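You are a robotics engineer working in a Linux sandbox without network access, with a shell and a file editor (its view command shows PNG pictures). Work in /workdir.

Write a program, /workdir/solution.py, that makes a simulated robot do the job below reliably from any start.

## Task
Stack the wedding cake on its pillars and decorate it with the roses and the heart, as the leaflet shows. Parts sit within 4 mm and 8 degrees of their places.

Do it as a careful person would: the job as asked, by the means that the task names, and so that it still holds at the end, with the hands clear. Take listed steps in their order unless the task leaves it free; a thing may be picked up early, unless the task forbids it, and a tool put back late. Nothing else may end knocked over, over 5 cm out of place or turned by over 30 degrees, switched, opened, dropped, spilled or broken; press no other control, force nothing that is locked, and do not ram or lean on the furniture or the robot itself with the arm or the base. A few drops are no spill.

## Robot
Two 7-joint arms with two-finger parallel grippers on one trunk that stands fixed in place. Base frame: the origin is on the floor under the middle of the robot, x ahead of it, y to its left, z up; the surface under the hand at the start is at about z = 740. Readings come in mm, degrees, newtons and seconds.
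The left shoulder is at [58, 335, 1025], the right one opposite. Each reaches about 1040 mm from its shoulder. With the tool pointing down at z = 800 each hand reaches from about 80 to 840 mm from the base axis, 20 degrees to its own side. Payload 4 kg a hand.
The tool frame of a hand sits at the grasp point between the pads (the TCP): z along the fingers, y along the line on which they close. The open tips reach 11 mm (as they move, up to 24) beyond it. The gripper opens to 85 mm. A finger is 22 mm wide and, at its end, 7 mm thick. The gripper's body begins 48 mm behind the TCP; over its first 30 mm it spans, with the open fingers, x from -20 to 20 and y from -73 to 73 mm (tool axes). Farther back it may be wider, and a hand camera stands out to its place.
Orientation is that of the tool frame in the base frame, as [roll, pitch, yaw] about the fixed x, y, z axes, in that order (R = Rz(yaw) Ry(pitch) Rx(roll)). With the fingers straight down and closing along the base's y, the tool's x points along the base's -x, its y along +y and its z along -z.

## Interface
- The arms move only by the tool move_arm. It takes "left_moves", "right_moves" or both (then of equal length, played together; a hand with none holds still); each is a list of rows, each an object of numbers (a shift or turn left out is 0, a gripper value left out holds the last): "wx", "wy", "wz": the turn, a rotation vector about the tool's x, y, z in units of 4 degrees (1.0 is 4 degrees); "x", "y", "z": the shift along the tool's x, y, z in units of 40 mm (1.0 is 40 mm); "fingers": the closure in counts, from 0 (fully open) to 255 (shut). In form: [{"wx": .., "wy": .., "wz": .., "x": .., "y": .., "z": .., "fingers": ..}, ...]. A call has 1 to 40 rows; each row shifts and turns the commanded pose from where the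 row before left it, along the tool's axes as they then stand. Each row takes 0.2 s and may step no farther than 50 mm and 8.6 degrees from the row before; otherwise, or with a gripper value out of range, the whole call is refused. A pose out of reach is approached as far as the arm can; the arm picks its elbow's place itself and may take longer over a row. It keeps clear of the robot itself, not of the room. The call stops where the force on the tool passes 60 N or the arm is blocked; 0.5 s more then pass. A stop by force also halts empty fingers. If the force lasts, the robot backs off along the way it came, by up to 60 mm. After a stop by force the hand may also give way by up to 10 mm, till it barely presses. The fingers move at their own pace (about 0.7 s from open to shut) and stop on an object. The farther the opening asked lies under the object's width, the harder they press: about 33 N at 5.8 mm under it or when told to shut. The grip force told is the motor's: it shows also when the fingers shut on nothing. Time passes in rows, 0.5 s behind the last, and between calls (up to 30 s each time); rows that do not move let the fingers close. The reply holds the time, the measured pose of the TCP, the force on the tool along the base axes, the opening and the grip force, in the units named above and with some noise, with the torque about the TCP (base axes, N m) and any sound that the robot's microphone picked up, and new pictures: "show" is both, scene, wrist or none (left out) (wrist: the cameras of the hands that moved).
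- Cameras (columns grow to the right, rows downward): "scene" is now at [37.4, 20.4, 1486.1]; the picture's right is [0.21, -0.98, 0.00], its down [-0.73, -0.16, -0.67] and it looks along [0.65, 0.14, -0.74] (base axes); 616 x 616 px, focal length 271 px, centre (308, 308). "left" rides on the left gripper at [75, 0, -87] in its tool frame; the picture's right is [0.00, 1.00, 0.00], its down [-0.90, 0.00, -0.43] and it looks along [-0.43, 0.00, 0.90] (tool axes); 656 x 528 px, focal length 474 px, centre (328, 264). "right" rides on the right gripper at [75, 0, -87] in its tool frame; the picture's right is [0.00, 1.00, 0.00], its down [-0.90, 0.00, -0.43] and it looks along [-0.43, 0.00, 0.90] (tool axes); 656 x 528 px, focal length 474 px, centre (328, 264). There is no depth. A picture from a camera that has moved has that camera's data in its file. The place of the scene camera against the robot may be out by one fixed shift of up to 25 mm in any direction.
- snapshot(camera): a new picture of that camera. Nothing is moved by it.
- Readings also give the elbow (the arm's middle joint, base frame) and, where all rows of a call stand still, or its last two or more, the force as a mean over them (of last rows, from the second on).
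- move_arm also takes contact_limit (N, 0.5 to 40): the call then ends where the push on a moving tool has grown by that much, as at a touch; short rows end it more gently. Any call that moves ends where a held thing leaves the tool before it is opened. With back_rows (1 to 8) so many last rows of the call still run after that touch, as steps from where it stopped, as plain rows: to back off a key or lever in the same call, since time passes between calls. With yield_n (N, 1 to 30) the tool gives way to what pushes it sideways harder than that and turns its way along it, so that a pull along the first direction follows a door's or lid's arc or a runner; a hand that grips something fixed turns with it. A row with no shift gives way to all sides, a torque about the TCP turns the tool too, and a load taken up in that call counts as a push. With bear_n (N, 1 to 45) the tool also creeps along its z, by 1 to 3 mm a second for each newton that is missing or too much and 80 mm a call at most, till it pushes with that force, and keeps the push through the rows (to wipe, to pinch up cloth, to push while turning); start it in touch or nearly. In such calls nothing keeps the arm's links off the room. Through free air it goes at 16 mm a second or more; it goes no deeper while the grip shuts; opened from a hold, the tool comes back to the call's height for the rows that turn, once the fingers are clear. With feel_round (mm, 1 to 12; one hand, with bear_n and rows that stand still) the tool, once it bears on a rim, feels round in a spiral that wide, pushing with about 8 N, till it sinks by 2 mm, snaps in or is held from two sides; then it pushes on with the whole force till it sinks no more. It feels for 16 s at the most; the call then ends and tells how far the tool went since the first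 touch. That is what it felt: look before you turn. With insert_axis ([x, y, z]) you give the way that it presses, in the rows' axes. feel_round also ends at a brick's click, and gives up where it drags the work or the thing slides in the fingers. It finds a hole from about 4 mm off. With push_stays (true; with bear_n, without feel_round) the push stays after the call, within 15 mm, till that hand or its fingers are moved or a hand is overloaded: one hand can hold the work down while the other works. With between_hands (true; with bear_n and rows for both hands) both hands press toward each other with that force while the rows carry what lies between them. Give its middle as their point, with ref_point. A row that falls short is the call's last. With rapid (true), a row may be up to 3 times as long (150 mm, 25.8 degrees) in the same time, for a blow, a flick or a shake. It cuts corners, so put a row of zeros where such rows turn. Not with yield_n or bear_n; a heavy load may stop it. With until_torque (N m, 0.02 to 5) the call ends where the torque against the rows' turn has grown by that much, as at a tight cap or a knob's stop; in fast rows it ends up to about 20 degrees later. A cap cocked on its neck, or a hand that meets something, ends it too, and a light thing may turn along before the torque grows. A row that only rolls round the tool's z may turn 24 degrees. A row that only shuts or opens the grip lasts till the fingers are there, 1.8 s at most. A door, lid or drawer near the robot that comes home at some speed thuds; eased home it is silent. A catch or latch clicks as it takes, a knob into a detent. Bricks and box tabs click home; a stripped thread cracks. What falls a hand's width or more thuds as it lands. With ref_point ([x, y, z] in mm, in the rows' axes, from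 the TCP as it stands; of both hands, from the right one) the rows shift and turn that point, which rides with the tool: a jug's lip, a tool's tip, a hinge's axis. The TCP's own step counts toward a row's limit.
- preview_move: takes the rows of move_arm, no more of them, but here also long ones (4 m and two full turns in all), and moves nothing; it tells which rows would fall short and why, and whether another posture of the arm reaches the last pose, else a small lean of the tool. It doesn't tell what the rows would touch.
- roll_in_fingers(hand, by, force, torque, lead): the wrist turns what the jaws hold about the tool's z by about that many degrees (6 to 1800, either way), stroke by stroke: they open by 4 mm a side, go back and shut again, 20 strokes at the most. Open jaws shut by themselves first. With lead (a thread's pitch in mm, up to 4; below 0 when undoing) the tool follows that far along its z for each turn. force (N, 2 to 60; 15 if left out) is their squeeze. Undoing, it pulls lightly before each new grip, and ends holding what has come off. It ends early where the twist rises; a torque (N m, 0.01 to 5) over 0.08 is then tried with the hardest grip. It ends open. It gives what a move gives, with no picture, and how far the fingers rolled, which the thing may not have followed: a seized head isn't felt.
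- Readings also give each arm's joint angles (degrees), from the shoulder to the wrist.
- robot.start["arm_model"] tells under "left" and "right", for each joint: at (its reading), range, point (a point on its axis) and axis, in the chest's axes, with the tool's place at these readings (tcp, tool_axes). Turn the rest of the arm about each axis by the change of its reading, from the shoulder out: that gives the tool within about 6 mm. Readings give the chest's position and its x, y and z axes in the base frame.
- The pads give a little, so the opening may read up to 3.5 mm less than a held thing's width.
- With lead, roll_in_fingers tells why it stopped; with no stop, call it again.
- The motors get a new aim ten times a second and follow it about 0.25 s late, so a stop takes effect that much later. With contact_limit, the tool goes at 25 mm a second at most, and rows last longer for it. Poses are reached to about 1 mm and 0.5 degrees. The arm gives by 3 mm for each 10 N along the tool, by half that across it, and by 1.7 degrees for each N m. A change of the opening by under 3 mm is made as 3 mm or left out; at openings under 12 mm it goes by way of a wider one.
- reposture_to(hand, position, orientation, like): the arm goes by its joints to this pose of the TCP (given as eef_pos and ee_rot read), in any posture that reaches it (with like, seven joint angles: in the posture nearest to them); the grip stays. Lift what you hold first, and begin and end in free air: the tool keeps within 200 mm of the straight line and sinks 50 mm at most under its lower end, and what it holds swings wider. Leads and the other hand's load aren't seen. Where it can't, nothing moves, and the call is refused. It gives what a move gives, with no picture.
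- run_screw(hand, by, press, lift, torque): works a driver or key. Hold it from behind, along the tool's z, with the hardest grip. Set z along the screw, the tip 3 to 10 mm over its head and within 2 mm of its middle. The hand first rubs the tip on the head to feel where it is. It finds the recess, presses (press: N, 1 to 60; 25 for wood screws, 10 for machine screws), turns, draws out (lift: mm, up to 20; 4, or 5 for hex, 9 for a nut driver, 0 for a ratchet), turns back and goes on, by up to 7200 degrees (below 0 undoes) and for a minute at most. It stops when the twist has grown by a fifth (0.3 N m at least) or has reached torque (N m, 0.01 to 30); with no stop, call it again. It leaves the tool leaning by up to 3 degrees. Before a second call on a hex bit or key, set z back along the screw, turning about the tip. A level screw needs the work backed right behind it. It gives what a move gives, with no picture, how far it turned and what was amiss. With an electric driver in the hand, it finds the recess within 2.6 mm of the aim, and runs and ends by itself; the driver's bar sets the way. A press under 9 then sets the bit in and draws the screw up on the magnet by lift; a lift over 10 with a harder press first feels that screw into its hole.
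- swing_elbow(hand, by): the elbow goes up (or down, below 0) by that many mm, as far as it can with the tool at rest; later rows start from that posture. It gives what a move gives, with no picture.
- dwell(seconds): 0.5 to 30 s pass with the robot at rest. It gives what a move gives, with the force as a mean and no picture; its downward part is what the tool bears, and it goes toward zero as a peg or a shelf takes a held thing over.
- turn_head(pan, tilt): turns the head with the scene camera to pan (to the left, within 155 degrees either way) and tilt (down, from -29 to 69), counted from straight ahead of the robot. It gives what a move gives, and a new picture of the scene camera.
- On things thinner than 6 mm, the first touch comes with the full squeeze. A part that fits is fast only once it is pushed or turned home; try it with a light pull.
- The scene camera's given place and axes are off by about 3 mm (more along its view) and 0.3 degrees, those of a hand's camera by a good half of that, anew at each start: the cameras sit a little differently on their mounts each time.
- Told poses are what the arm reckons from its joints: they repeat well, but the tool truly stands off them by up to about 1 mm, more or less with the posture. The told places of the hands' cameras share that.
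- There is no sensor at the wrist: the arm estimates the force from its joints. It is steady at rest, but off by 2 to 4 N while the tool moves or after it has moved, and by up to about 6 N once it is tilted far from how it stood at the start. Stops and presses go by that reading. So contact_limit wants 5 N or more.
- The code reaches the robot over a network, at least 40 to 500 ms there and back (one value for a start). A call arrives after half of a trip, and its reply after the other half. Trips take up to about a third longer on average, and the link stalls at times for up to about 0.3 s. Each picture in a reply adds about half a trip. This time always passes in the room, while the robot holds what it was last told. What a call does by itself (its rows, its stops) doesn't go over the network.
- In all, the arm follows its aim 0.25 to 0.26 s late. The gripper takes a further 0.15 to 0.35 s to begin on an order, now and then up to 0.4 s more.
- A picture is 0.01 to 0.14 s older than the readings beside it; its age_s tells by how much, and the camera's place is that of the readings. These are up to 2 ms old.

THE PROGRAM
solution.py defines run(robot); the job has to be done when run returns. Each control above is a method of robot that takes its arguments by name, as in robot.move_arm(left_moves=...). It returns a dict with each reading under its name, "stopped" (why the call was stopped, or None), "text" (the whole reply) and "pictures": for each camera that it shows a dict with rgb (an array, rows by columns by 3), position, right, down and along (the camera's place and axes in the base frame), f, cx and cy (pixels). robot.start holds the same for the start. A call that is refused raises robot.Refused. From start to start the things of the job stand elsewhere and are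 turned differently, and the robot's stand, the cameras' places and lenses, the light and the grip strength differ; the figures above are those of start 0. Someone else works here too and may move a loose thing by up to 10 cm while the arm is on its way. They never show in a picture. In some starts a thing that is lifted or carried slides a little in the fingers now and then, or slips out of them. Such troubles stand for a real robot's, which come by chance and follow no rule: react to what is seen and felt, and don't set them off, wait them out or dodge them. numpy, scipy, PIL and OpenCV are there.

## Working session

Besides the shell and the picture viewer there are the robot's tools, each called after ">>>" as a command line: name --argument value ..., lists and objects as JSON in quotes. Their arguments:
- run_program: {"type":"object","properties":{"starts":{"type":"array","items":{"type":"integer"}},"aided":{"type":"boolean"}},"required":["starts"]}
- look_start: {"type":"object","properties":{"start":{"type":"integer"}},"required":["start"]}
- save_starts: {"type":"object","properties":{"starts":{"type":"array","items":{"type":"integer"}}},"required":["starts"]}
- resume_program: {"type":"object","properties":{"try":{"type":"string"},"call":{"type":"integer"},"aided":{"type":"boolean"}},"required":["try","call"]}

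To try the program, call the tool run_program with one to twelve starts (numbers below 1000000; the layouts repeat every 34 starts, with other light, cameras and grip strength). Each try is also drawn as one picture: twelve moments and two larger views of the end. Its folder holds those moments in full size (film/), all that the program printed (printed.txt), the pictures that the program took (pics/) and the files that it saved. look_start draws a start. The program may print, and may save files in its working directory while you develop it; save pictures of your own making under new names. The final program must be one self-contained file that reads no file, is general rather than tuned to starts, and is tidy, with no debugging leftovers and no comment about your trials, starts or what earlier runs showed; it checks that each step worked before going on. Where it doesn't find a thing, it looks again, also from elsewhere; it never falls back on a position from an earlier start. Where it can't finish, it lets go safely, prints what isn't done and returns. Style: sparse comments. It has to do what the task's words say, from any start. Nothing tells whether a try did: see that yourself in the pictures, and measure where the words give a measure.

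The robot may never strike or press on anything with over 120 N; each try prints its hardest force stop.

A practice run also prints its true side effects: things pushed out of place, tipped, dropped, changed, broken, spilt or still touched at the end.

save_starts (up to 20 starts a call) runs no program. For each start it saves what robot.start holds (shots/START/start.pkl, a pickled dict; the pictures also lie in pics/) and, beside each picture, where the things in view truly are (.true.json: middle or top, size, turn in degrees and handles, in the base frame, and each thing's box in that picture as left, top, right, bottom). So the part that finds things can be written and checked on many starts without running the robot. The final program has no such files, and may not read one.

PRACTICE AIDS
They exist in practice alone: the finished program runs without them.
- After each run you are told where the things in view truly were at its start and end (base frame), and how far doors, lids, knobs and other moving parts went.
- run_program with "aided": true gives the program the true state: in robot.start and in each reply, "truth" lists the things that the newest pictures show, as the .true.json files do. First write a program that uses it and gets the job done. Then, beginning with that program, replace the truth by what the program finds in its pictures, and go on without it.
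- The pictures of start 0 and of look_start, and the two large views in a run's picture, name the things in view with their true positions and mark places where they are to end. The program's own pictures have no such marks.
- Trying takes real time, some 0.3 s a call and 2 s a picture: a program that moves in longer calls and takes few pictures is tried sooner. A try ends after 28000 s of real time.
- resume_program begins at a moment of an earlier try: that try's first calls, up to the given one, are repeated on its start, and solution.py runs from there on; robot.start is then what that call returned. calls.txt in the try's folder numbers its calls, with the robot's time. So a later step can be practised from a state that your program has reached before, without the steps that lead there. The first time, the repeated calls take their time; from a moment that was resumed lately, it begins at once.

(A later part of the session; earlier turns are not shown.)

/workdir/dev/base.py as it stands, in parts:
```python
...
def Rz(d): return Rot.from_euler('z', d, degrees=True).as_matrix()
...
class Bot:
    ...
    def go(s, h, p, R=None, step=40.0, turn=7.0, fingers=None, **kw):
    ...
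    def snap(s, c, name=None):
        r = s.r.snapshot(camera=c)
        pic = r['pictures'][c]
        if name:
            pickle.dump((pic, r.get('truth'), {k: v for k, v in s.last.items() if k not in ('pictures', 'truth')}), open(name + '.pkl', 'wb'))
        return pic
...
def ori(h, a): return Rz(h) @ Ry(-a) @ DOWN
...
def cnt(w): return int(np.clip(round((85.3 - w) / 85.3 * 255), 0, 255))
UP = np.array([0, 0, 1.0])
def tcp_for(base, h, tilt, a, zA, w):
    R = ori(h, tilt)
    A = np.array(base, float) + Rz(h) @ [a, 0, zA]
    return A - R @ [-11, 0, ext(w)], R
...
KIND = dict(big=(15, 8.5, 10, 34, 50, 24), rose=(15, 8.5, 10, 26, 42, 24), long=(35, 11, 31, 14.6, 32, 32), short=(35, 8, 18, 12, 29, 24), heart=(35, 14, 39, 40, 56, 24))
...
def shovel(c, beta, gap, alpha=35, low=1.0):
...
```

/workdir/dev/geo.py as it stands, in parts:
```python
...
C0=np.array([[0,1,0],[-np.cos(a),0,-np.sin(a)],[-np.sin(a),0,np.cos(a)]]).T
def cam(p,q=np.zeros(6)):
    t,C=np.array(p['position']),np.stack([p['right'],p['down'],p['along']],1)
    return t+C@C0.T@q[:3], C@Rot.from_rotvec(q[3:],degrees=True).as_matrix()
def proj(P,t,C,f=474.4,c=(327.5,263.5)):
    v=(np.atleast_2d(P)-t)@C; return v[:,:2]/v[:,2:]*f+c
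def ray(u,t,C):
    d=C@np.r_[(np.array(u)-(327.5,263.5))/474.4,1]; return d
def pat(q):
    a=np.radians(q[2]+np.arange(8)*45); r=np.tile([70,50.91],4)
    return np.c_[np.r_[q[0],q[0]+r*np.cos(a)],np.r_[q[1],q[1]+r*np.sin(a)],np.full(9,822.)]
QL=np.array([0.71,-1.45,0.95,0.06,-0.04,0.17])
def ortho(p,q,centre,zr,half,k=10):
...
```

View /tmp/m.png

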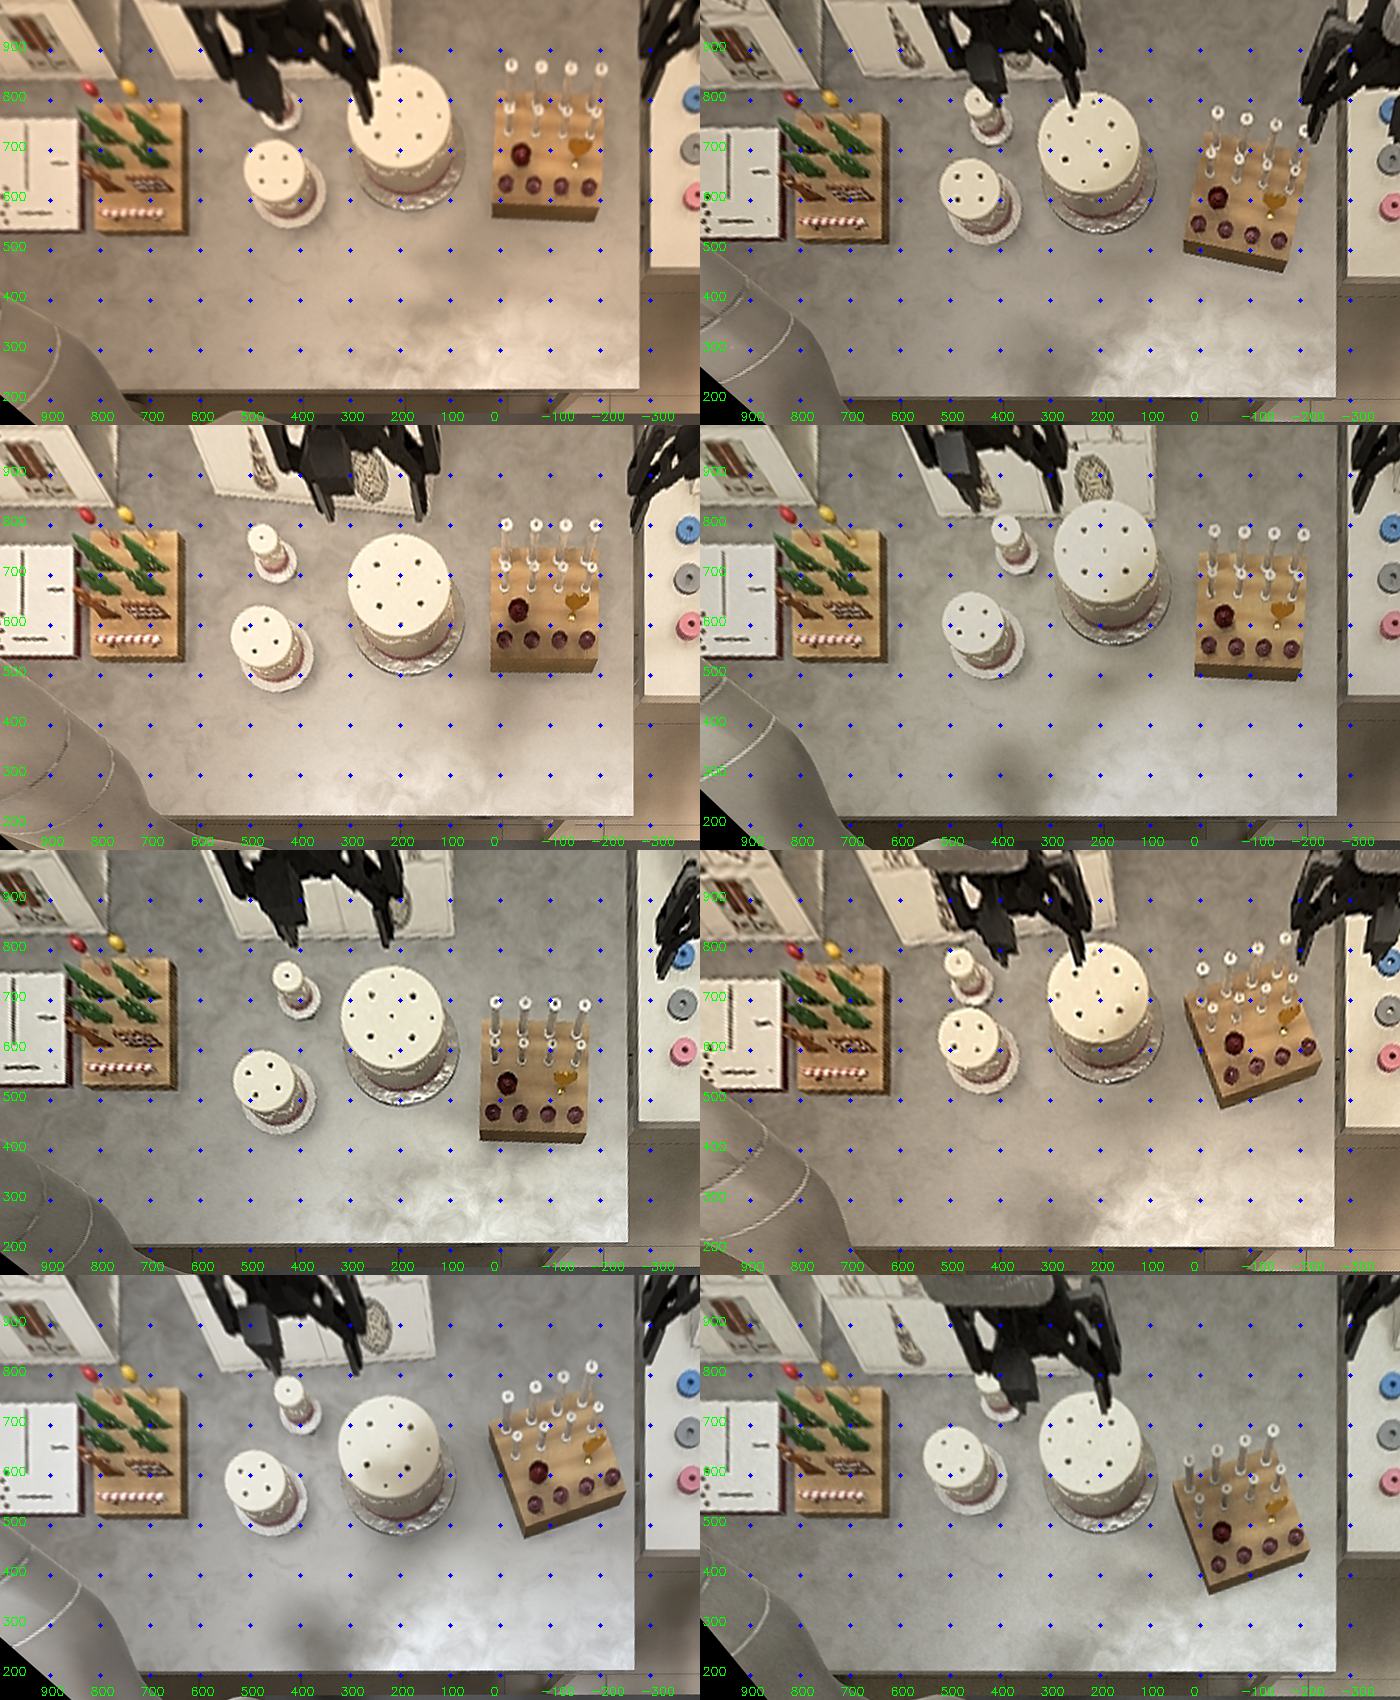

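```bash
cd /workdir; cat > dev/ik.py <<'EOF'
import sys; sys.path.insert(0,'/workdir/dev')
from geo import *
S=pickle.load(open('/workdir/shots/0/start.pkl','rb')); M=S['arm_model']; CH=np.array(S['chest position'])
def rot(a,d):
    t=np.radians(d); K=np.array([[0,-a[2],a[1]],[a[2],0,-a[0]],[-a[1],a[0],0]]); return np.eye(3)+np.sin(t)*K+(1-np.cos(t))*K@K
def fk(h,q):
    m=M[h]; R=np.eye(3); t=np.zeros(3); P=[];A=[]
    for k in range(7):
        a=np.array(m['axis'][k]); a/=np.linalg.norm(a); p=np.array(m['point'][k])
        P.append(R@p+t); A.append(R@a)
        r=rot(a,q[k]-m['at'][k]); t=R@(p-r@p)+t; R=R@r
    return R@m['tcp']+t+CH, R@np.array(m['tool_axes']).T, np.array(P)+CH, np.array(A)
def ik(h,p,R,q,it=60,null=True):
    lim=np.array(M[h]['range']); q=np.array(q,float)
    for i in range(it):
        t,Q,P,A=fk(h,q)
        e=np.r_[(p-t)/300,Rot.from_matrix(R@Q.T).as_rotvec()]
        J=np.r_[np.cross(A,t-P).T/300,A.T]
        Ji=J.T@np.linalg.inv(J@J.T+1e-4*np.eye(6))
        dq=np.degrees(Ji@e)
        if null and i<it-6:
            g=np.exp(-(lim[:,1]-q)/12)*-1+np.exp(-(q-lim[:,0])/12)
            g=g/(np.abs(g).max()+0.02)*3
            dq+=(np.eye(7)-Ji@J)@g
        q+=dq/max(1,np.abs(dq).max()/12)
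    t,Q,P,A=fk(h,q)
    return q,np.linalg.norm(p-t),min((lim[:,1]-q)[[0,1,2,3,4,5,6]].min(),(q-lim[:,0]).min()),P[3]
EOF
cat > /tmp/a.py <<'EOF'
import sys; sys.path.insert(0,'/workdir/dev')
from ik import *
seed=dict(left=[-60,89,-106,74,39,93,163],right=[12,60,-59,81,33,15,112])
for h,flip in (('left',0),('left',1),('right',0),('right',1)):
  print(h,'flip',flip)
  for c in ((400,200,740),(400,300,740),(430,380,740),(587,169,905),(678,169,905),(678,202,905)):
    row=[]
    for beta in range(50,131,10):
        p,R=shovel(np.array(c,float),beta,0)[h]; q=np.array(seed[h],float)
        if flip: R=R@Rz(180); q[6]-=180
        q,e,m,el=ik(h,p,R,q)
        row.append('%3d/%4d/%4d'%(m,el[2],q[5]) if e<1 else '     ---     ')
    print(c,' '.join(row))
EOF
python3 /tmp/a.py
```

```text
left flip 0
(400, 200, 740)   3/ 885/ 101   9/ 892/  91  14/ 907/  80  19/ 929/  67  25/ 960/  53  19/ 994/  39   9/1018/  26   0/ 993/  29  -9/ 913/  49
(400, 300, 740)  -4/ 884/ 113   1/ 883/ 105   6/ 886/  96  11/ 897/  86  16/ 915/  74  21/ 940/  62  21/ 972/  48  12/ 995/  36   3/1011/  26
(430, 380, 740) -16/ 900/ 124  -9/ 892/ 117  -2/ 886/ 109   3/ 886/ 100   9/ 893/  90  14/ 909/  78  20/ 933/  66  26/ 965/  51  18/ 999/  37
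(587, 169, 905) -23/1079/ 127  -1/1039/ 112  11/1020/ 100  21/1017/  87  30/1032/  73  38/1065/  58  41/1113/  42  31/1173/  27  22/1292/   3
(678, 169, 905)      ---           ---           ---        8/1039/  98  21/1028/  84  32/1045/  68  42/1086/  51  48/1143/  34  38/1218/  17
(678, 202, 905)      ---           ---           ---        5/1043/ 101  19/1027/  87  29/1038/  72  40/1073/  55  49/1127/  39  40/1193/  22
left flip 1
(400, 200, 740)  40/1109/  76  46/1103/  68  43/1088/  59  36/1072/  50  27/1047/  42  19/1023/  34   9/1026/  25   0/ 997/  28  -9/ 913/  49
(400, 300, 740)  27/1089/  89  36/1106/  80  45/1115/  71  45/1097/  63  38/1080/  55  30/1055/  47  21/1027/  40  12/1009/  33   3/1020/  24
(430, 380, 740)  12/1056/ 104  21/1068/  95  30/1085/  86  40/1107/  76  45/1097/  67  42/1081/  58  36/1067/  49  27/1044/  40  18/1021/  33
(587, 169, 905) -10/1082/ 127  10/1097/ 106  26/1118/  90  41/1144/  75  53/1155/  61  52/1154/  49  41/1152/  37  31/1183/  25  22/1293/   2
(678, 169, 905)      ---           ---           ---       25/1099/  91  43/1131/  73  51/1141/  58  52/1149/  44  48/1169/  31  38/1225/  16
(678, 202, 905)      ---           ---           ---       20/1094/  96  39/1125/  77  51/1141/  61  51/1146/  47  50/1163/  34  40/1202/  21
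right flip 0
(400, 200, 740)  17/1275/ -58  16/1270/ -56  19/1263/ -48  24/1248/ -35  32/1205/ -17  42/1091/  11  33/1011/  34  25/ 962/  53  14/ 936/  70
(400, 300, 740)  34/1269/ -41  32/1269/ -42  33/1262/ -38  37/1244/ -30  45/1200/ -14  44/1090/  11  33/1012/  33  24/ 964/  53  11/ 949/  71
(430, 380, 740)  51/1240/ -25  49/1247/ -28  50/1241/ -26  55/1217/ -19  52/1146/  -1  38/1051/  21  30/ 989/  42  15/ 964/  62      ---     
(587, 169, 905)  36/1373/ -15  40/1346/  -9  47/1285/   4  56/1194/  23  47/1119/  42  34/1071/  60  21/1055/  76   1/1077/  95      ---     
(678, 169, 905)  52/1334/  -5  57/1285/   4  60/1205/  21  49/1130/  39  35/1080/  57  17/1071/  75      ---           ---           ---     
(678, 202, 905)  56/1328/  -4  61/1283/   5  60/1207/  20  50/1132/  38  35/1083/  57  16/1076/  76      ---           ---           ---     
right flip 1
(400, 200, 740)  17/1274/ -58  16/1269/ -56  19/1261/ -48  24/1243/ -34  32/1196/ -15  42/1112/   8  42/1079/  25  41/1068/  41  40/1060/  57
(400, 300, 740)  34/1269/ -42  32/1268/ -42  33/1260/ -38  38/1239/ -29  45/1191/ -13  46/1109/   8  41/1071/  26  39/1055/  43  36/1037/  62
(430, 380, 740)  51/1241/ -26  49/1246/ -28  50/1238/ -26  55/1212/ -18  51/1145/   0  42/1080/  17  38/1051/  35  35/1025/  55      ---     
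(587, 169, 905)  36/1372/ -15  40/1345/  -8  47/1287/   4  56/1222/  20  56/1180/  35  53/1155/  51  43/1131/  69  14/1089/  94      ---     
(678, 169, 905)  52/1334/  -5  57/1287/   4  63/1225/  18  56/1177/  34  50/1145/  51  28/1102/  72      ---           ---           ---     
(678, 202, 905)  56/1328/  -4  61/1285/   4  63/1224/  18  56/1175/  34  46/1139/  51  21/1096/  74      ---           ---           ---     
```

```bash
cd /workdir; cat > /tmp/a.py <<'EOF'
import sys; sys.path.insert(0,'dev')
from geo import *
import json
rows=[];I=[]
for i in range(20):
    s=pickle.load(open(f'shots/{i}/start.pkl','rb')); p=s['pictures']['left']; t,C=cam(p)
    im=p['rgb'].astype(np.float32); ok=(im.max(2)<250)&(im.min(2)>60)
    L=np.log(im+4); w=np.array([np.median((L[...,0]-L[...,1])[ok]),np.median((L[...,1]-L[...,2])[ok])])
    L=np.log(cv2.GaussianBlur(im,(0,0),1)+4); A=L[...,0]-L[...,1]-w[0]; B=L[...,1]-L[...,2]-w[1]
    T=json.load(open(f'shots/{i}/pics/000_left.true.json'))['things']
    def at(P,r=2):
        u=np.round(proj(P,t,C)[0]).astype(int)
        if not(r<u[0]<655-r and r<u[1]<527-r): return '       -        '
        sl=np.s_[u[1]-r:u[1]+r+1,u[0]-r:u[0]+r+1]
        return '%5.2f %5.2f %3d '%(np.median(A[sl]),np.median(B[sl]),np.median(im[sl][...,1]))
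    def first(n): 
        x=[x for x in T if x['name']==n]; return np.array(x[0]['centre']) if x else np.zeros(3)
    b=first('bottom cake tier'); lr=first('large sugar rose'); sr=first('sugar rose')
    d=t-b; d[2]=0; d/=np.linalg.norm(d)
    print('%2d'%i,w,'cream',at(b+[20,0,41]),'big',at(lr+[0,0,15],4),'rose',at(sr+[0,0,15],4),'wood',at(lr+[0,30,0]),'rib',at(b+d*90+[0,0,-22],1),'heart',at(first('heart topper')+[0,0,22],1))
    if i in(1,5,6,9,11,13,15,19):
        v=np.stack([np.clip(B*200+50,0,255),np.clip(im[...,1]*.5,0,255),np.clip(A*250+50,0,255)],-1).astype(np.uint8)[::-1,::-1]
        I.append(cv2.resize(v,None,fx=.6,fy=.6))
cv2.imwrite('/tmp/m.png',np.vstack([np.hstack(I[i:i+4]) for i in range(0,8,4)]))
EOF
python3 /tmp/a.py
```

```text
 0 [0.06 0.09] cream  0.01  0.08 183  big  1.01  0.02  12  rose  0.51 -0.10  30  wood  0.14  0.21  89  rib  0.09 -0.00 108  heart        -        
 1 [0.12 0.15] cream  0.01  0.07 192  big  0.71 -0.03  40  rose  0.38 -0.11  64  wood  0.16  0.22 107  rib  0.17  0.06  62  heart        -        
 2 [0.01 0.05] cream  0.02  0.08 177  big  0.93 -0.01  11  rose  0.51 -0.12  22  wood  0.05  0.08  44  rib  0.17 -0.00  47  heart        -        
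 3 [0.06 0.1 ] cream -0.00  0.05 181  big  0.81 -0.02  24  rose  0.51 -0.07  30  wood  0.17  0.23 103  rib  0.13  0.01  73  heart        -        
 4 [0.02 0.08] cream  0.01  0.08 189  big  0.93 -0.00  15  rose  0.50 -0.06  30  wood  0.16  0.27  89  rib  0.14 -0.01  79  heart        -        
 5 [0.02 0.09] cream -0.00  0.01 243  big        -         rose  0.39 -0.10  70  wood  0.17  0.25 153  rib  0.24  0.03  66  heart        -        
 6 [0.01 0.07] cream  0.02  0.08 175  big  0.77 -0.02  29  rose  0.45 -0.09  37  wood  0.16  0.23 108  rib  0.31 -0.03  46  heart        -        
 7 [0.   0.07] cream  0.00  0.05 210  big  0.72 -0.02  33  rose  0.43 -0.08  46  wood  0.16  0.24 126  rib  0.25 -0.02  60  heart        -        
 8 [0.04 0.08] cream  0.01  0.06 215  big  0.77 -0.01  34  rose  0.44 -0.07  48  wood  0.16  0.23 104  rib  0.17  0.01  75  heart        -        
 9 [0.06 0.11] cream -0.06  0.07 254  big        -         rose  0.44 -0.10  49  wood  0.16  0.23 155  rib  0.30 -0.00  69  heart        -        
10 [0.06 0.12] cream  0.00  0.07 199  big        -         rose        -         wood  0.18  0.25  99  rib  0.27  0.06  50  heart        -        
11 [0.13 0.08] cream  0.02  0.08 184  big  0.05  0.06  58  rose  0.34 -0.09  66  wood  0.05  0.10  38  rib  0.26  0.00  60  heart        -        
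12 [0.06 0.1 ] cream  0.01  0.08 196  big  1.03  0.04   5  rose  0.51 -0.05  27  wood  0.19  0.25  97  rib  0.02  0.01 107  heart        -        
13 [0.05 0.05] cream  0.00  0.04 209  big        -         rose        -         wood        -         rib  0.16  0.00  81  heart        -        
14 [0.07 0.09] cream -0.02  0.03 222  big  1.02 -0.01  10  rose  0.46 -0.09  36  wood  0.17  0.27 140  rib  0.07  0.00 105  heart        -        
15 [0.02 0.09] cream  0.00  0.05 232  big  0.82 -0.01   8  rose  0.45 -0.07  33  wood  0.16  0.22 125  rib  0.11 -0.01  97  heart        -        
16 [0.03 0.09] cream  0.01  0.07 192  big  0.78 -0.01  21  rose  0.42 -0.11  41  wood  0.17  0.26  83  rib  0.06 -0.01  93  heart        -        
17 [0.04 0.09] cream -0.00  0.04 220  big  0.69 -0.02  35  rose  0.37 -0.11  78  wood  0.16  0.24 131  rib  0.09  0.02  98  heart        -        
18 [0.1  0.09] cream  0.01  0.07 182  big  0.89 -0.03  15  rose  0.49 -0.07  32  wood  0.16  0.25  87  rib  0.02 -0.01 111  heart        -        
19 [0.19 0.16] cream  0.02  0.09 187  big  0.80 -0.01  23  rose  0.45 -0.08  43  wood  0.16  0.24 105  rib  0.08  0.00  87  heart        -        
```

View /tmp/m.png

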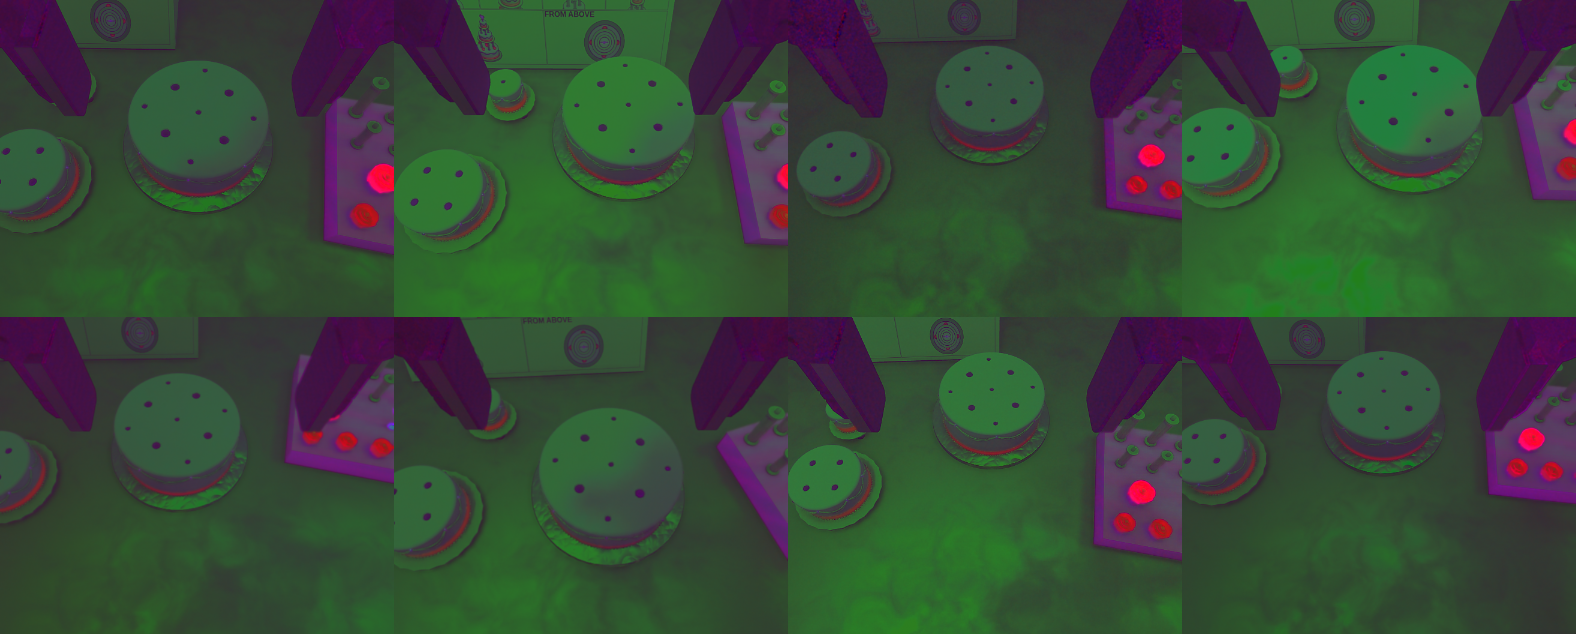

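```bash
cd /workdir; cat > /tmp/a.py <<'EOF'
import sys; sys.path.insert(0,'dev')
from geo import *
def L(r,n): return pickle.load(open(f'runs/{r}_start0/{n}.pkl','rb'))[0]
I=[]
for r,n,kind,zr in (('007','long3_hover','long',(-40,70)),('007','long1_held','long',(-40,70)),('015','s0_held','short',(-40,70)),('015','s3_hover','short',(-40,70)),('007','rose_held','rose',(-40,70)),('007','big_hover','big',(-40,70)),('015','h_hover','heart',(-40,70))):
    p=L(r,n); t,C=cam(p,QL); R=C@C0.T; t0,_=cam(p); tcp=t0-R@[75,0,-87.4]
    tilt,a,zA,w,wo,sp=KIND[kind]; h=np.degrees(np.arctan2(R[1,2],R[0,2]))
    base=tcp-tcp_for(np.zeros(3),h,tilt,a,zA,w)[0]
    im=ortho(p,QL,base[:2],(int(base[2])+zr[0],int(base[2])+zr[1]),24 if kind in('heart','big') else 14,k=8)
    cv2.line(im,(0,int((int(base[2])+zr[1]-base[2])*8)),(300,int((int(base[2])+zr[1]-base[2])*8)),(0,0,255)); print(n,base)
    I.append(im)
cv2.imwrite('/tmp/m.png',np.hstack(I))
EOF
python3 /tmp/a.py
```

```text
long3_hover [633.07 218.02 859.78]
long1_held [711.96 -56.17 881.92]
s0_held [662.12  -4.02 881.66]
s3_hover [645.95 161.48 982.47]
rose_held [ 556.88 -153.22  881.9 ]
big_hover [667.75 181.21 851.86]
h_hover [ 667.48  180.96 1086.9 ]
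```

View /tmp/m.png

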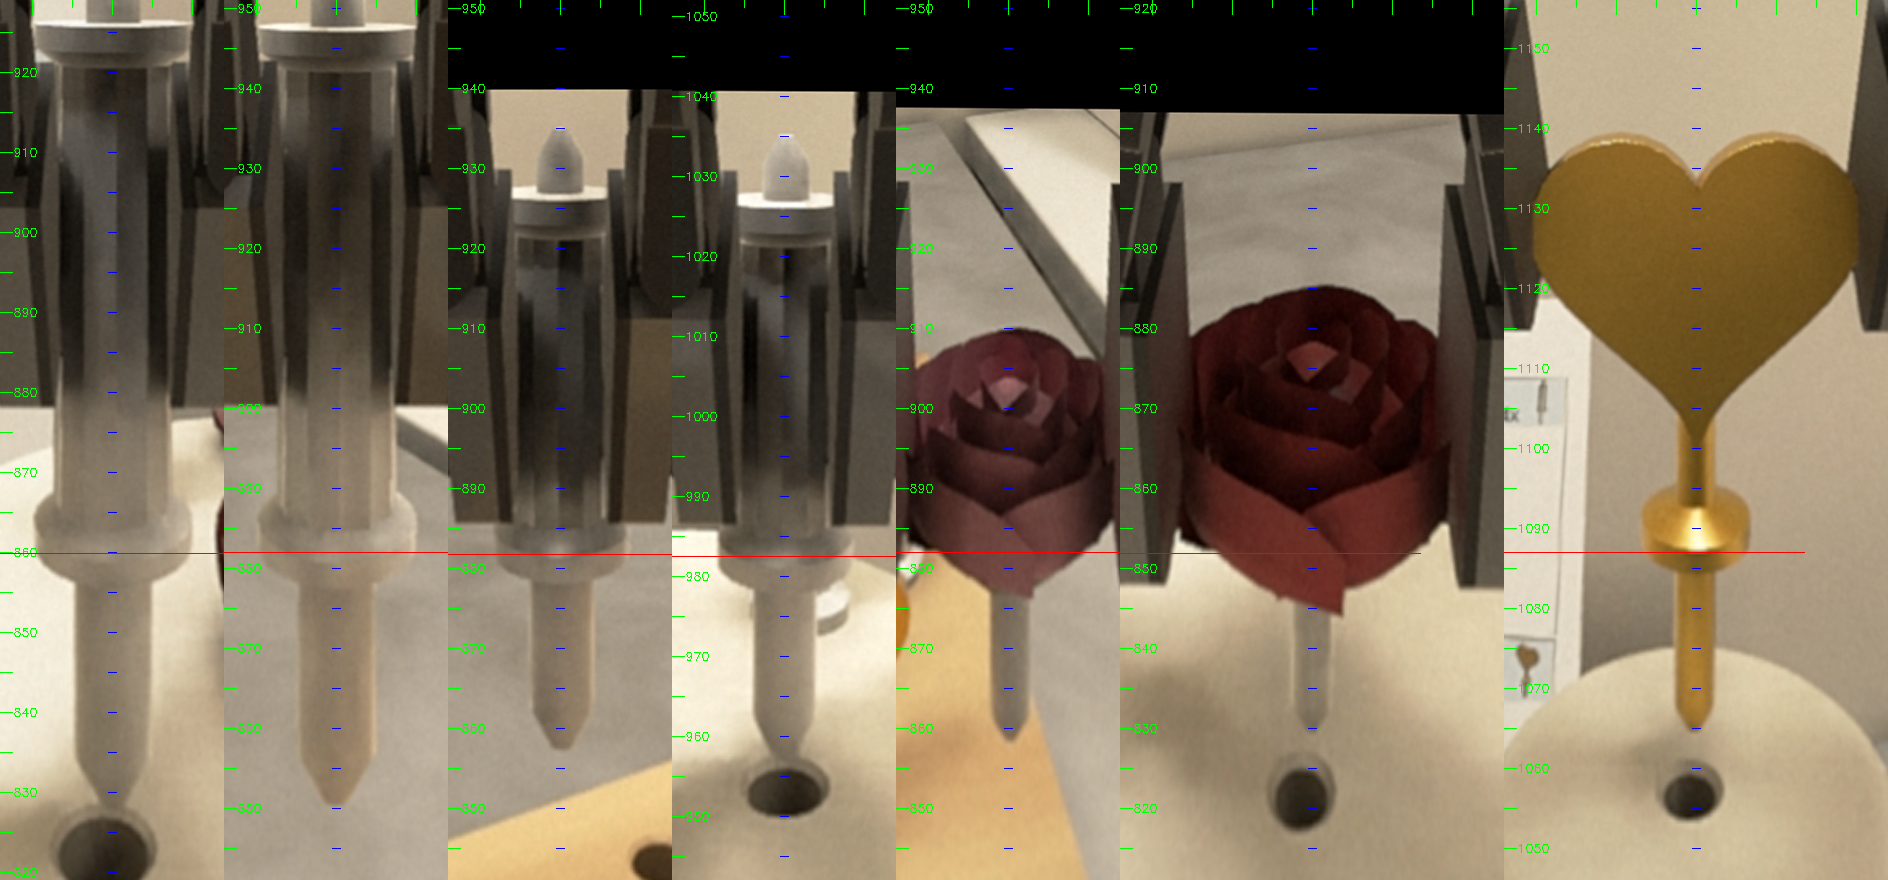

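```bash
cd /workdir; cat > dev/vis0.py <<'EOF'
import sys; sys.path.insert(0,'/workdir/dev')
from geo import *
from functools import cached_property
def white_of(p):
    im=p['rgb'].astype(np.float32); ok=(im.max(2)<250)&(im.min(2)>60); L=np.log(im[ok]+4)
    return np.median(L-L[:,1:2],axis=0)
class V:
    def __init__(s,p,q,white):
        s.t,s.C=cam(p,q); s.rgb=p['rgb']
        L=np.log(cv2.GaussianBlur(p['rgb'].astype(np.float32),(0,0),0.7)+4)-white.astype(np.float32)
        s.grey=np.exp(L.mean(2)); s.yellow=L[...,1]-L[...,2]; s.red=L[...,0]-L[...,1]-s.yellow
    def plane(s,u,z):
        d=np.c_[(np.atleast_2d(u)-(327.5,263.5))/474.4,np.ones(len(np.atleast_2d(u)))]@s.C.T
        return s.t+d*((z-s.t[2])/d[:,2:])
    def blobs(s,mask,lo,hi):
        n,lab,st,c=cv2.connectedComponentsWithStats(mask.astype(np.uint8))
        out=[]
        for k in range(1,n):
            x,y,w,h,a=st[k]
            if lo<=a<=hi and x>0 and y>0 and x+w<656 and y+h<528:
                v,u=np.nonzero(lab[y:y+h,x:x+w]==k); out.append(np.c_[u+x,v+y].astype(float))
        return out
    def dark(s,th):
        bg=cv2.morphologyEx(s.grey,cv2.MORPH_CLOSE,np.ones((45,45),np.uint8))
        return s.blobs((s.grey<th*bg)&(s.red<0.2),6,2500)
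    def gold(s): return s.blobs((s.yellow>0.38)&(s.grey>30),3,500)
W0=white_of(pickle.load(open('/workdir/shots/0/start.pkl','rb'))['pictures']['left'])
def L(r,n): return pickle.load(open(f'/workdir/runs/{r}_start0/{n}.pkl','rb'))[0]
EOF
cat > /tmp/a.py <<'EOF'
import sys; sys.path.insert(0,'dev')
from vis0 import *
for r,names,c,R,top,yaw in (('004',['bot0','bot1'],(667.4,182.4),90.3,822,-1.1),('006',['L%d'%i for i in range(11)],(667.4,182.4),90.3,822,-1.1),('004',['mid0','mid1','mid2','mid3'],(586.5,410),55.3,806,-1),('011',['pre','post'],(745.4,425.2),27.3,799,-5),('004',['small0','mid0'],(745.4,425.2),27.3,799,-5)):
  for n in names:
    v=V(L(r,n),QL,W0); out=[]
    for b in v.gold():
        d=ray(b.mean(0),v.t,v.C); o=v.t[:2]-c
        A=d[:2]@d[:2]; B=2*o@d[:2]; Cc=o@o-R*R; D=B*B-4*A*Cc
        if D<0: continue
        P=v.t+d*(-B-np.sqrt(D))/2/A
        if abs(P[2]-top+10)<10: out.append((round(np.degrees(np.arctan2(P[1]-c[1],P[0]-c[0]))%360-yaw,1),round(P[2]-top,1),round(np.sqrt(len(b)/np.pi)*np.linalg.norm(P-v.t)/474,1)))
    print(r,n,len(v.gold()),[tuple(map(float,o)) for o in out])
print()
for th in (0.5,0.6,0.7):
  E=[]
  for n in ['L%d'%i for i in range(11)]:
    v=V(L('006',n),QL,W0); P=pat((667.4,182.4,-1.1))
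    for b in v.dark(th):
        X=v.plane(b,821.2)[:,:2]; m=X.mean(0); k=np.linalg.norm(P[:,:2]-m,axis=1).argmin()
        if np.linalg.norm(P[k,:2]-m)<3:
            d=m-v.t[:2]; el=np.degrees(np.arctan2(v.t[2]-822,np.linalg.norm(d))); d/=np.linalg.norm(d); e=m-P[k,:2]
            E.append((el,k>0 and k%2==0,e@d,e@[d[1],-d[0]],*(2*np.sqrt(np.linalg.eigvalsh(np.cov(X.T))))))
  E=np.array(E); print(th,len(E))
  for big in (0,1):
    for lo,hi in((15,35),(35,50),(50,65),(65,90)):
        s=E[(E[:,1]==big)&(E[:,0]>=lo)&(E[:,0]<hi)]
        if len(s): print('  ',big,lo,len(s),s[:,2:].mean(0),s[:,2:].std(0))
EOF
python3 /tmp/a.py
```

```text
004 bot0 54 [(179.7, -4.9, 0.7)]
004 bot1 17 [(179.5, -6.8, 1.1), (224.3, -6.2, 0.7), (133.8, -8.1, 0.6)]
006 L0 13 [(179.7, -7.1, 0.9)]
006 L1 20 []
006 L2 4 []
006 L3 4 []
006 L4 35 []
006 L5 46 [(134.4, -8.6, 1.5), (179.7, -7.4, 1.4)]
006 L6 15 [(179.7, -6.1, 1.4), (223.2, -2.5, 1.1)]
006 L7 11 [(179.6, -6.5, 1.7), (224.0, -5.8, 1.3), (133.0, -9.2, 1.2)]
006 L8 8 [(225.1, -6.2, 1.4), (180.6, -5.6, 1.0)]
006 L9 30 [(179.7, -6.6, 1.2), (224.6, -6.4, 0.7), (133.8, -8.9, 0.7)]
006 L10 27 [(179.9, -7.4, 0.8)]
004 mid0 22 [(180.0, -7.0, 0.9), (224.9, -6.5, 0.8), (133.9, -8.5, 0.6)]
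004 mid1 14 [(179.7, -7.4, 0.9), (224.6, -6.8, 0.9), (134.3, -7.5, 0.9)]
004 mid2 6 [(179.6, -7.0, 1.0)]
004 mid3 19 [(180.5, -7.0, 0.7), (225.5, -7.2, 0.7)]
011 pre 3 [(179.7, -7.8, 1.5)]
011 post 3 [(180.8, -7.2, 1.5)]
004 small0 3 [(179.1, -6.9, 1.3)]
004 mid0 22 []

0.5 99
   0 15 7 [ 1.46 -0.52  1.93  2.87] [0.54 0.23 0.8  0.2 ]
   0 35 16 [ 0.89 -0.29  2.74  3.07] [0.32 0.31 0.26 0.1 ]
   0 50 24 [ 0.62 -0.13  3.    3.17] [0.24 0.31 0.17 0.07]
   0 65 8 [ 0.49 -0.17  3.1   3.21] [0.23 0.3  0.05 0.04]
   1 15 4 [ 1.53 -0.6   4.51  5.38] [0.33 0.13 0.46 0.11]
   1 35 12 [ 0.77 -0.34  4.95  5.42] [0.32 0.28 0.23 0.09]
   1 50 18 [ 0.54 -0.14  5.31  5.45] [0.22 0.27 0.11 0.07]
   1 65 10 [ 0.47 -0.15  5.41  5.55] [0.2  0.32 0.06 0.05]
0.6 99
   0 15 7 [ 1.51 -0.48  2.52  3.11] [0.51 0.21 0.17 0.29]
   0 35 16 [ 0.94 -0.3   3.01  3.28] [0.33 0.3  0.18 0.11]
   0 50 24 [ 0.65 -0.13  3.23  3.37] [0.26 0.31 0.09 0.08]
   0 65 8 [ 0.52 -0.17  3.28  3.39] [0.22 0.29 0.03 0.05]
   1 15 4 [ 1.59 -0.58  4.91  5.61] [0.4  0.11 0.34 0.03]
   1 35 12 [ 0.87 -0.32  5.25  5.68] [0.35 0.28 0.16 0.06]
   1 50 18 [ 0.61 -0.13  5.53  5.69] [0.21 0.27 0.09 0.07]
   1 65 10 [ 0.52 -0.12  5.63  5.77] [0.18 0.32 0.06 0.08]
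0.7 99
   0 15 7 [ 1.5  -0.53  2.9   3.37] [0.52 0.26 0.27 0.14]
   0 35 16 [ 0.96 -0.27  3.31  3.53] [0.31 0.29 0.09 0.08]
   0 50 24 [ 0.7  -0.1   3.45  3.65] [0.21 0.28 0.13 0.09]
   0 65 8 [ 0.52 -0.12  3.47  3.61] [0.21 0.27 0.06 0.07]
   1 15 4 [ 1.61 -0.55  5.3   5.8 ] [0.35 0.07 0.26 0.06]
   1 35 12 [ 0.84 -0.31  5.6   5.9 ] [0.32 0.28 0.11 0.07]
   1 50 18 [ 0.63 -0.1   5.74  5.92] [0.21 0.24 0.09 0.07]
   1 65 10 [ 0.52 -0.1   5.83  6.03] [0.18 0.3  0.06 0.11]
```

```bash
cd /workdir; cat > /tmp/a.py <<'EOF'
import sys; sys.path.insert(0,'dev')
from vis0 import *
I=[]
for r,n in (('004','bot1'),('004','mid1'),('004','small0'),('015','s3_hover'),('015','t_hover'),('013','l_wait')):
    v=V(L(r,n),QL,W0)
    y=cv2.morphologyEx(v.yellow,cv2.MORPH_TOPHAT,np.ones((21,21),np.uint8))
    im=v.rgb[:,:,::-1].copy(); m=cv2.cvtColor(np.clip(y*600,0,255).astype(np.uint8),cv2.COLOR_GRAY2BGR); m[y>0.2]=(0,255,255); m[y>0.35]=(0,0,255)
    I.append(np.vstack([im[::-1,::-1],m[::-1,::-1]]))
cv2.imwrite('/tmp/m.png',cv2.resize(np.vstack([np.hstack(I[:3]),np.hstack(I[3:])]),None,fx=.8,fy=.8,interpolation=cv2.INTER_AREA))
EOF
python3 /tmp/a.py
```

```text
(no output)
```

View /tmp/m.png

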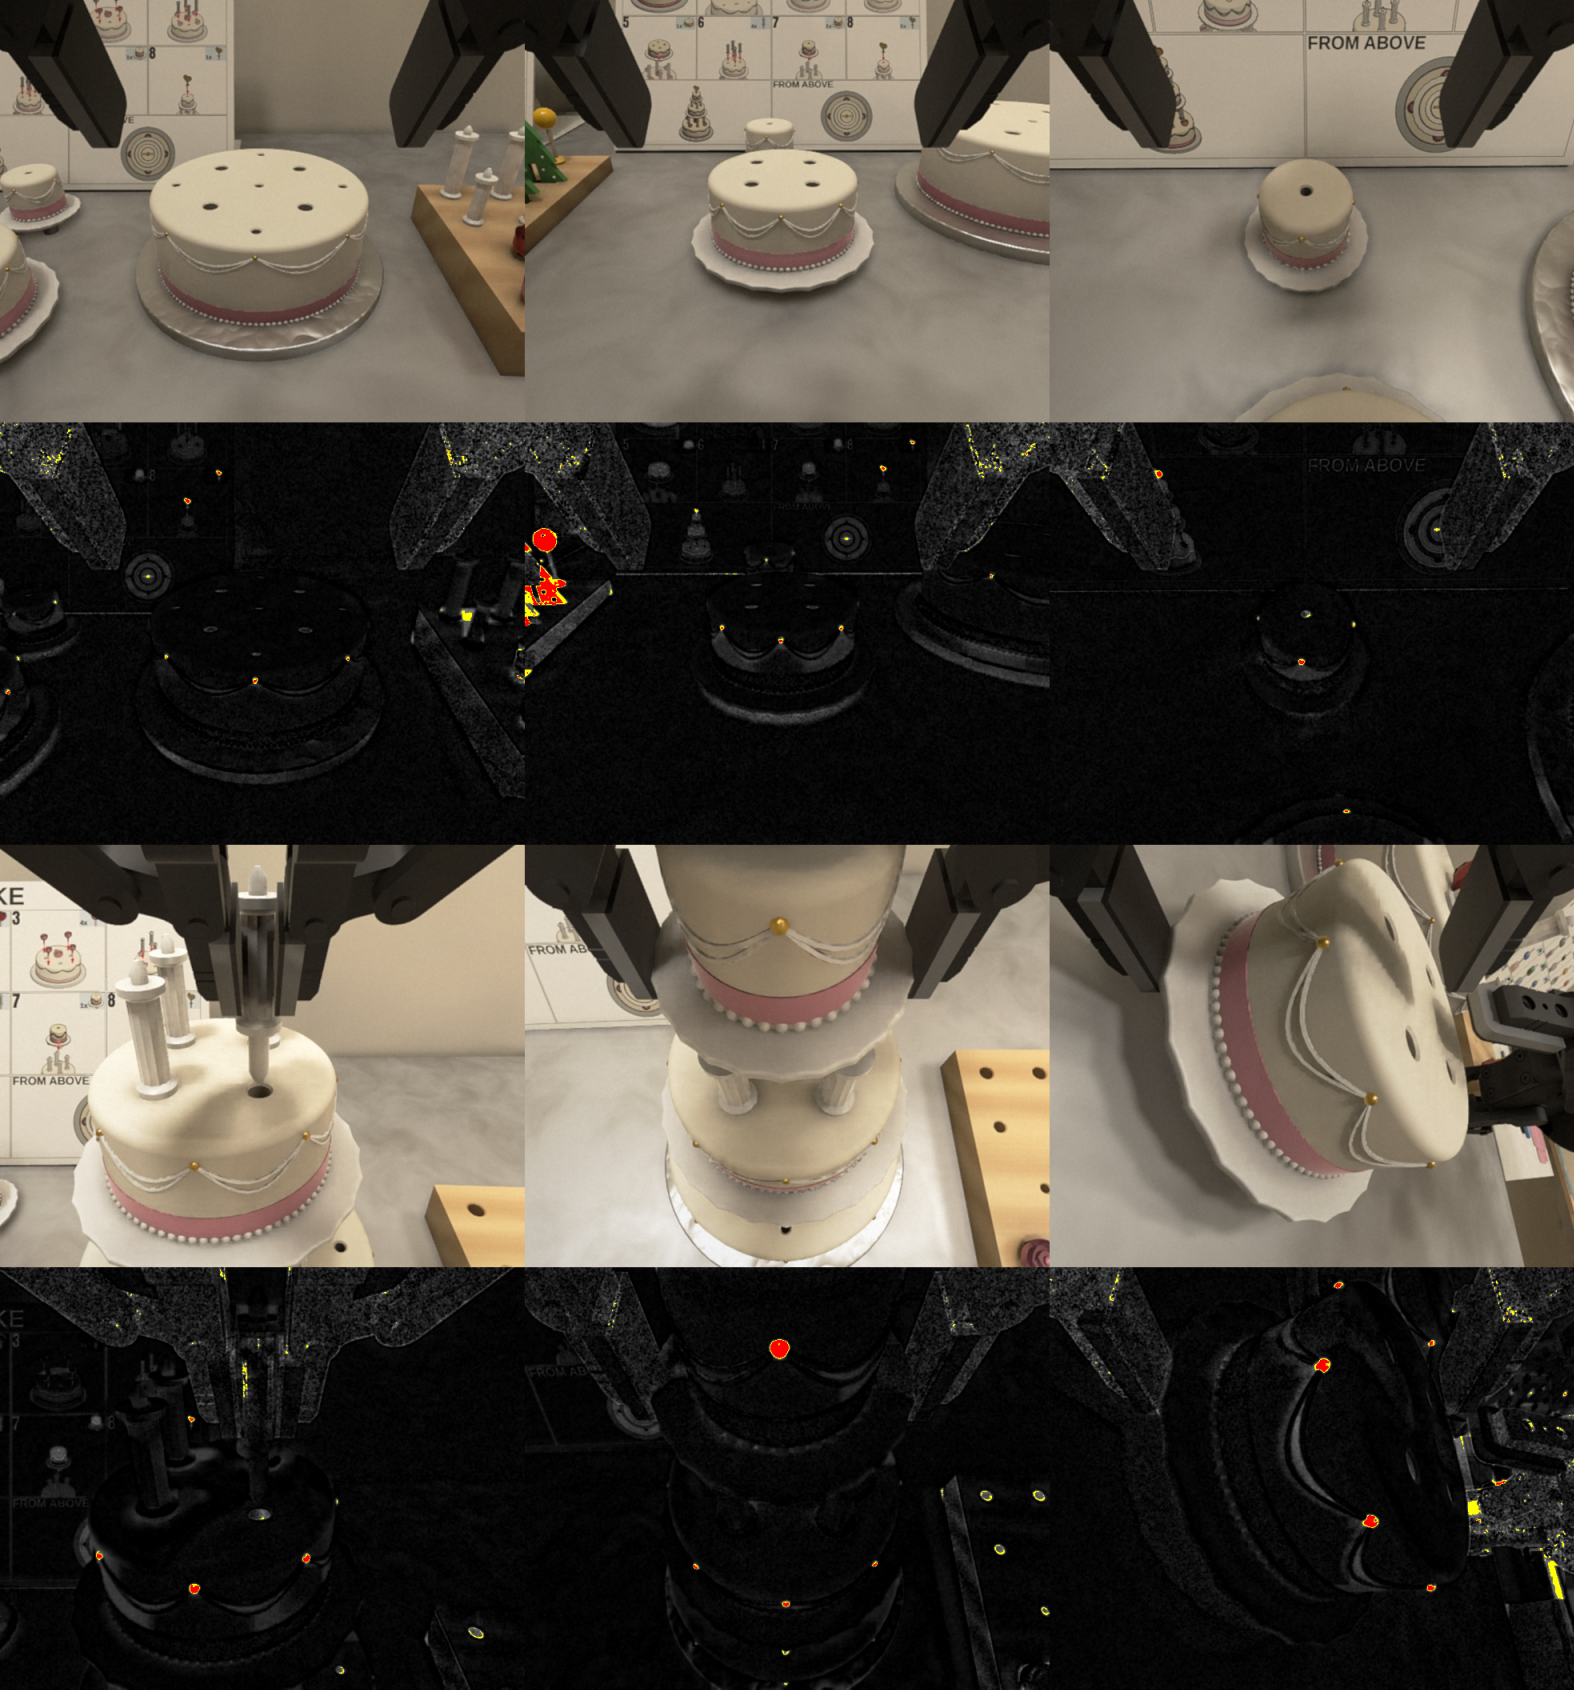

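```bash
cd /workdir; cat dev/base.py > solution.py; cat >> solution.py <<'EOF'

def run(robot):
    b = Bot(robot)
    s = np.array([745.4, 425.2, 740]); R = ori(10, 15)
    p = s + [0, 0, 12.5] - R @ [0, 0, 14.8 - 7]
    back = Rz(10) @ [-30, 0, 0]
    b.go('left', p + back + 130 * UP, R); b.go('left', p + back, R); b.go('left', p, R, step=8)
    def st():
        return '%.1f/%.1f' % (b.last['left_grip_width'], b.last['left_gripper_force']) + ('!' if b.last['stopped'] else '')
    for name, rows in (('one row 75', [dict(fingers=cnt(75))]), ('with move', [dict(fingers=cnt(75), z=0.002)]), ('one row 77', [dict(fingers=cnt(77))])):
        out = []
        for k in range(8):
            b.last = robot.move_arm(left_moves=rows); a = st()
            b.last = robot.dwell(seconds=0.5); a += ' ' + st()
            b.last = robot.dwell(seconds=1); a += ' ' + st()
            b.last = robot.move_arm(left_moves=[dict(fingers=0)])
            b.last = robot.dwell(seconds=1)
            out.append(a)
        r = robot.snapshot(camera='left')
        print(name, ' | '.join(out), [t for t in r['truth'] if 'small' in t['name']])
    r = robot.preview_move(left_moves=[dict(x=-5)])
    print({k: v for k, v in r.items() if k not in ('truth', 'pictures')})
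    b.go('left', p + back, R); b.go('left', p + back + 100 * UP, R); b.snap('left', 'end')
    print(b.last['truth'][:2])
EOF
```

```text
(no output)
```

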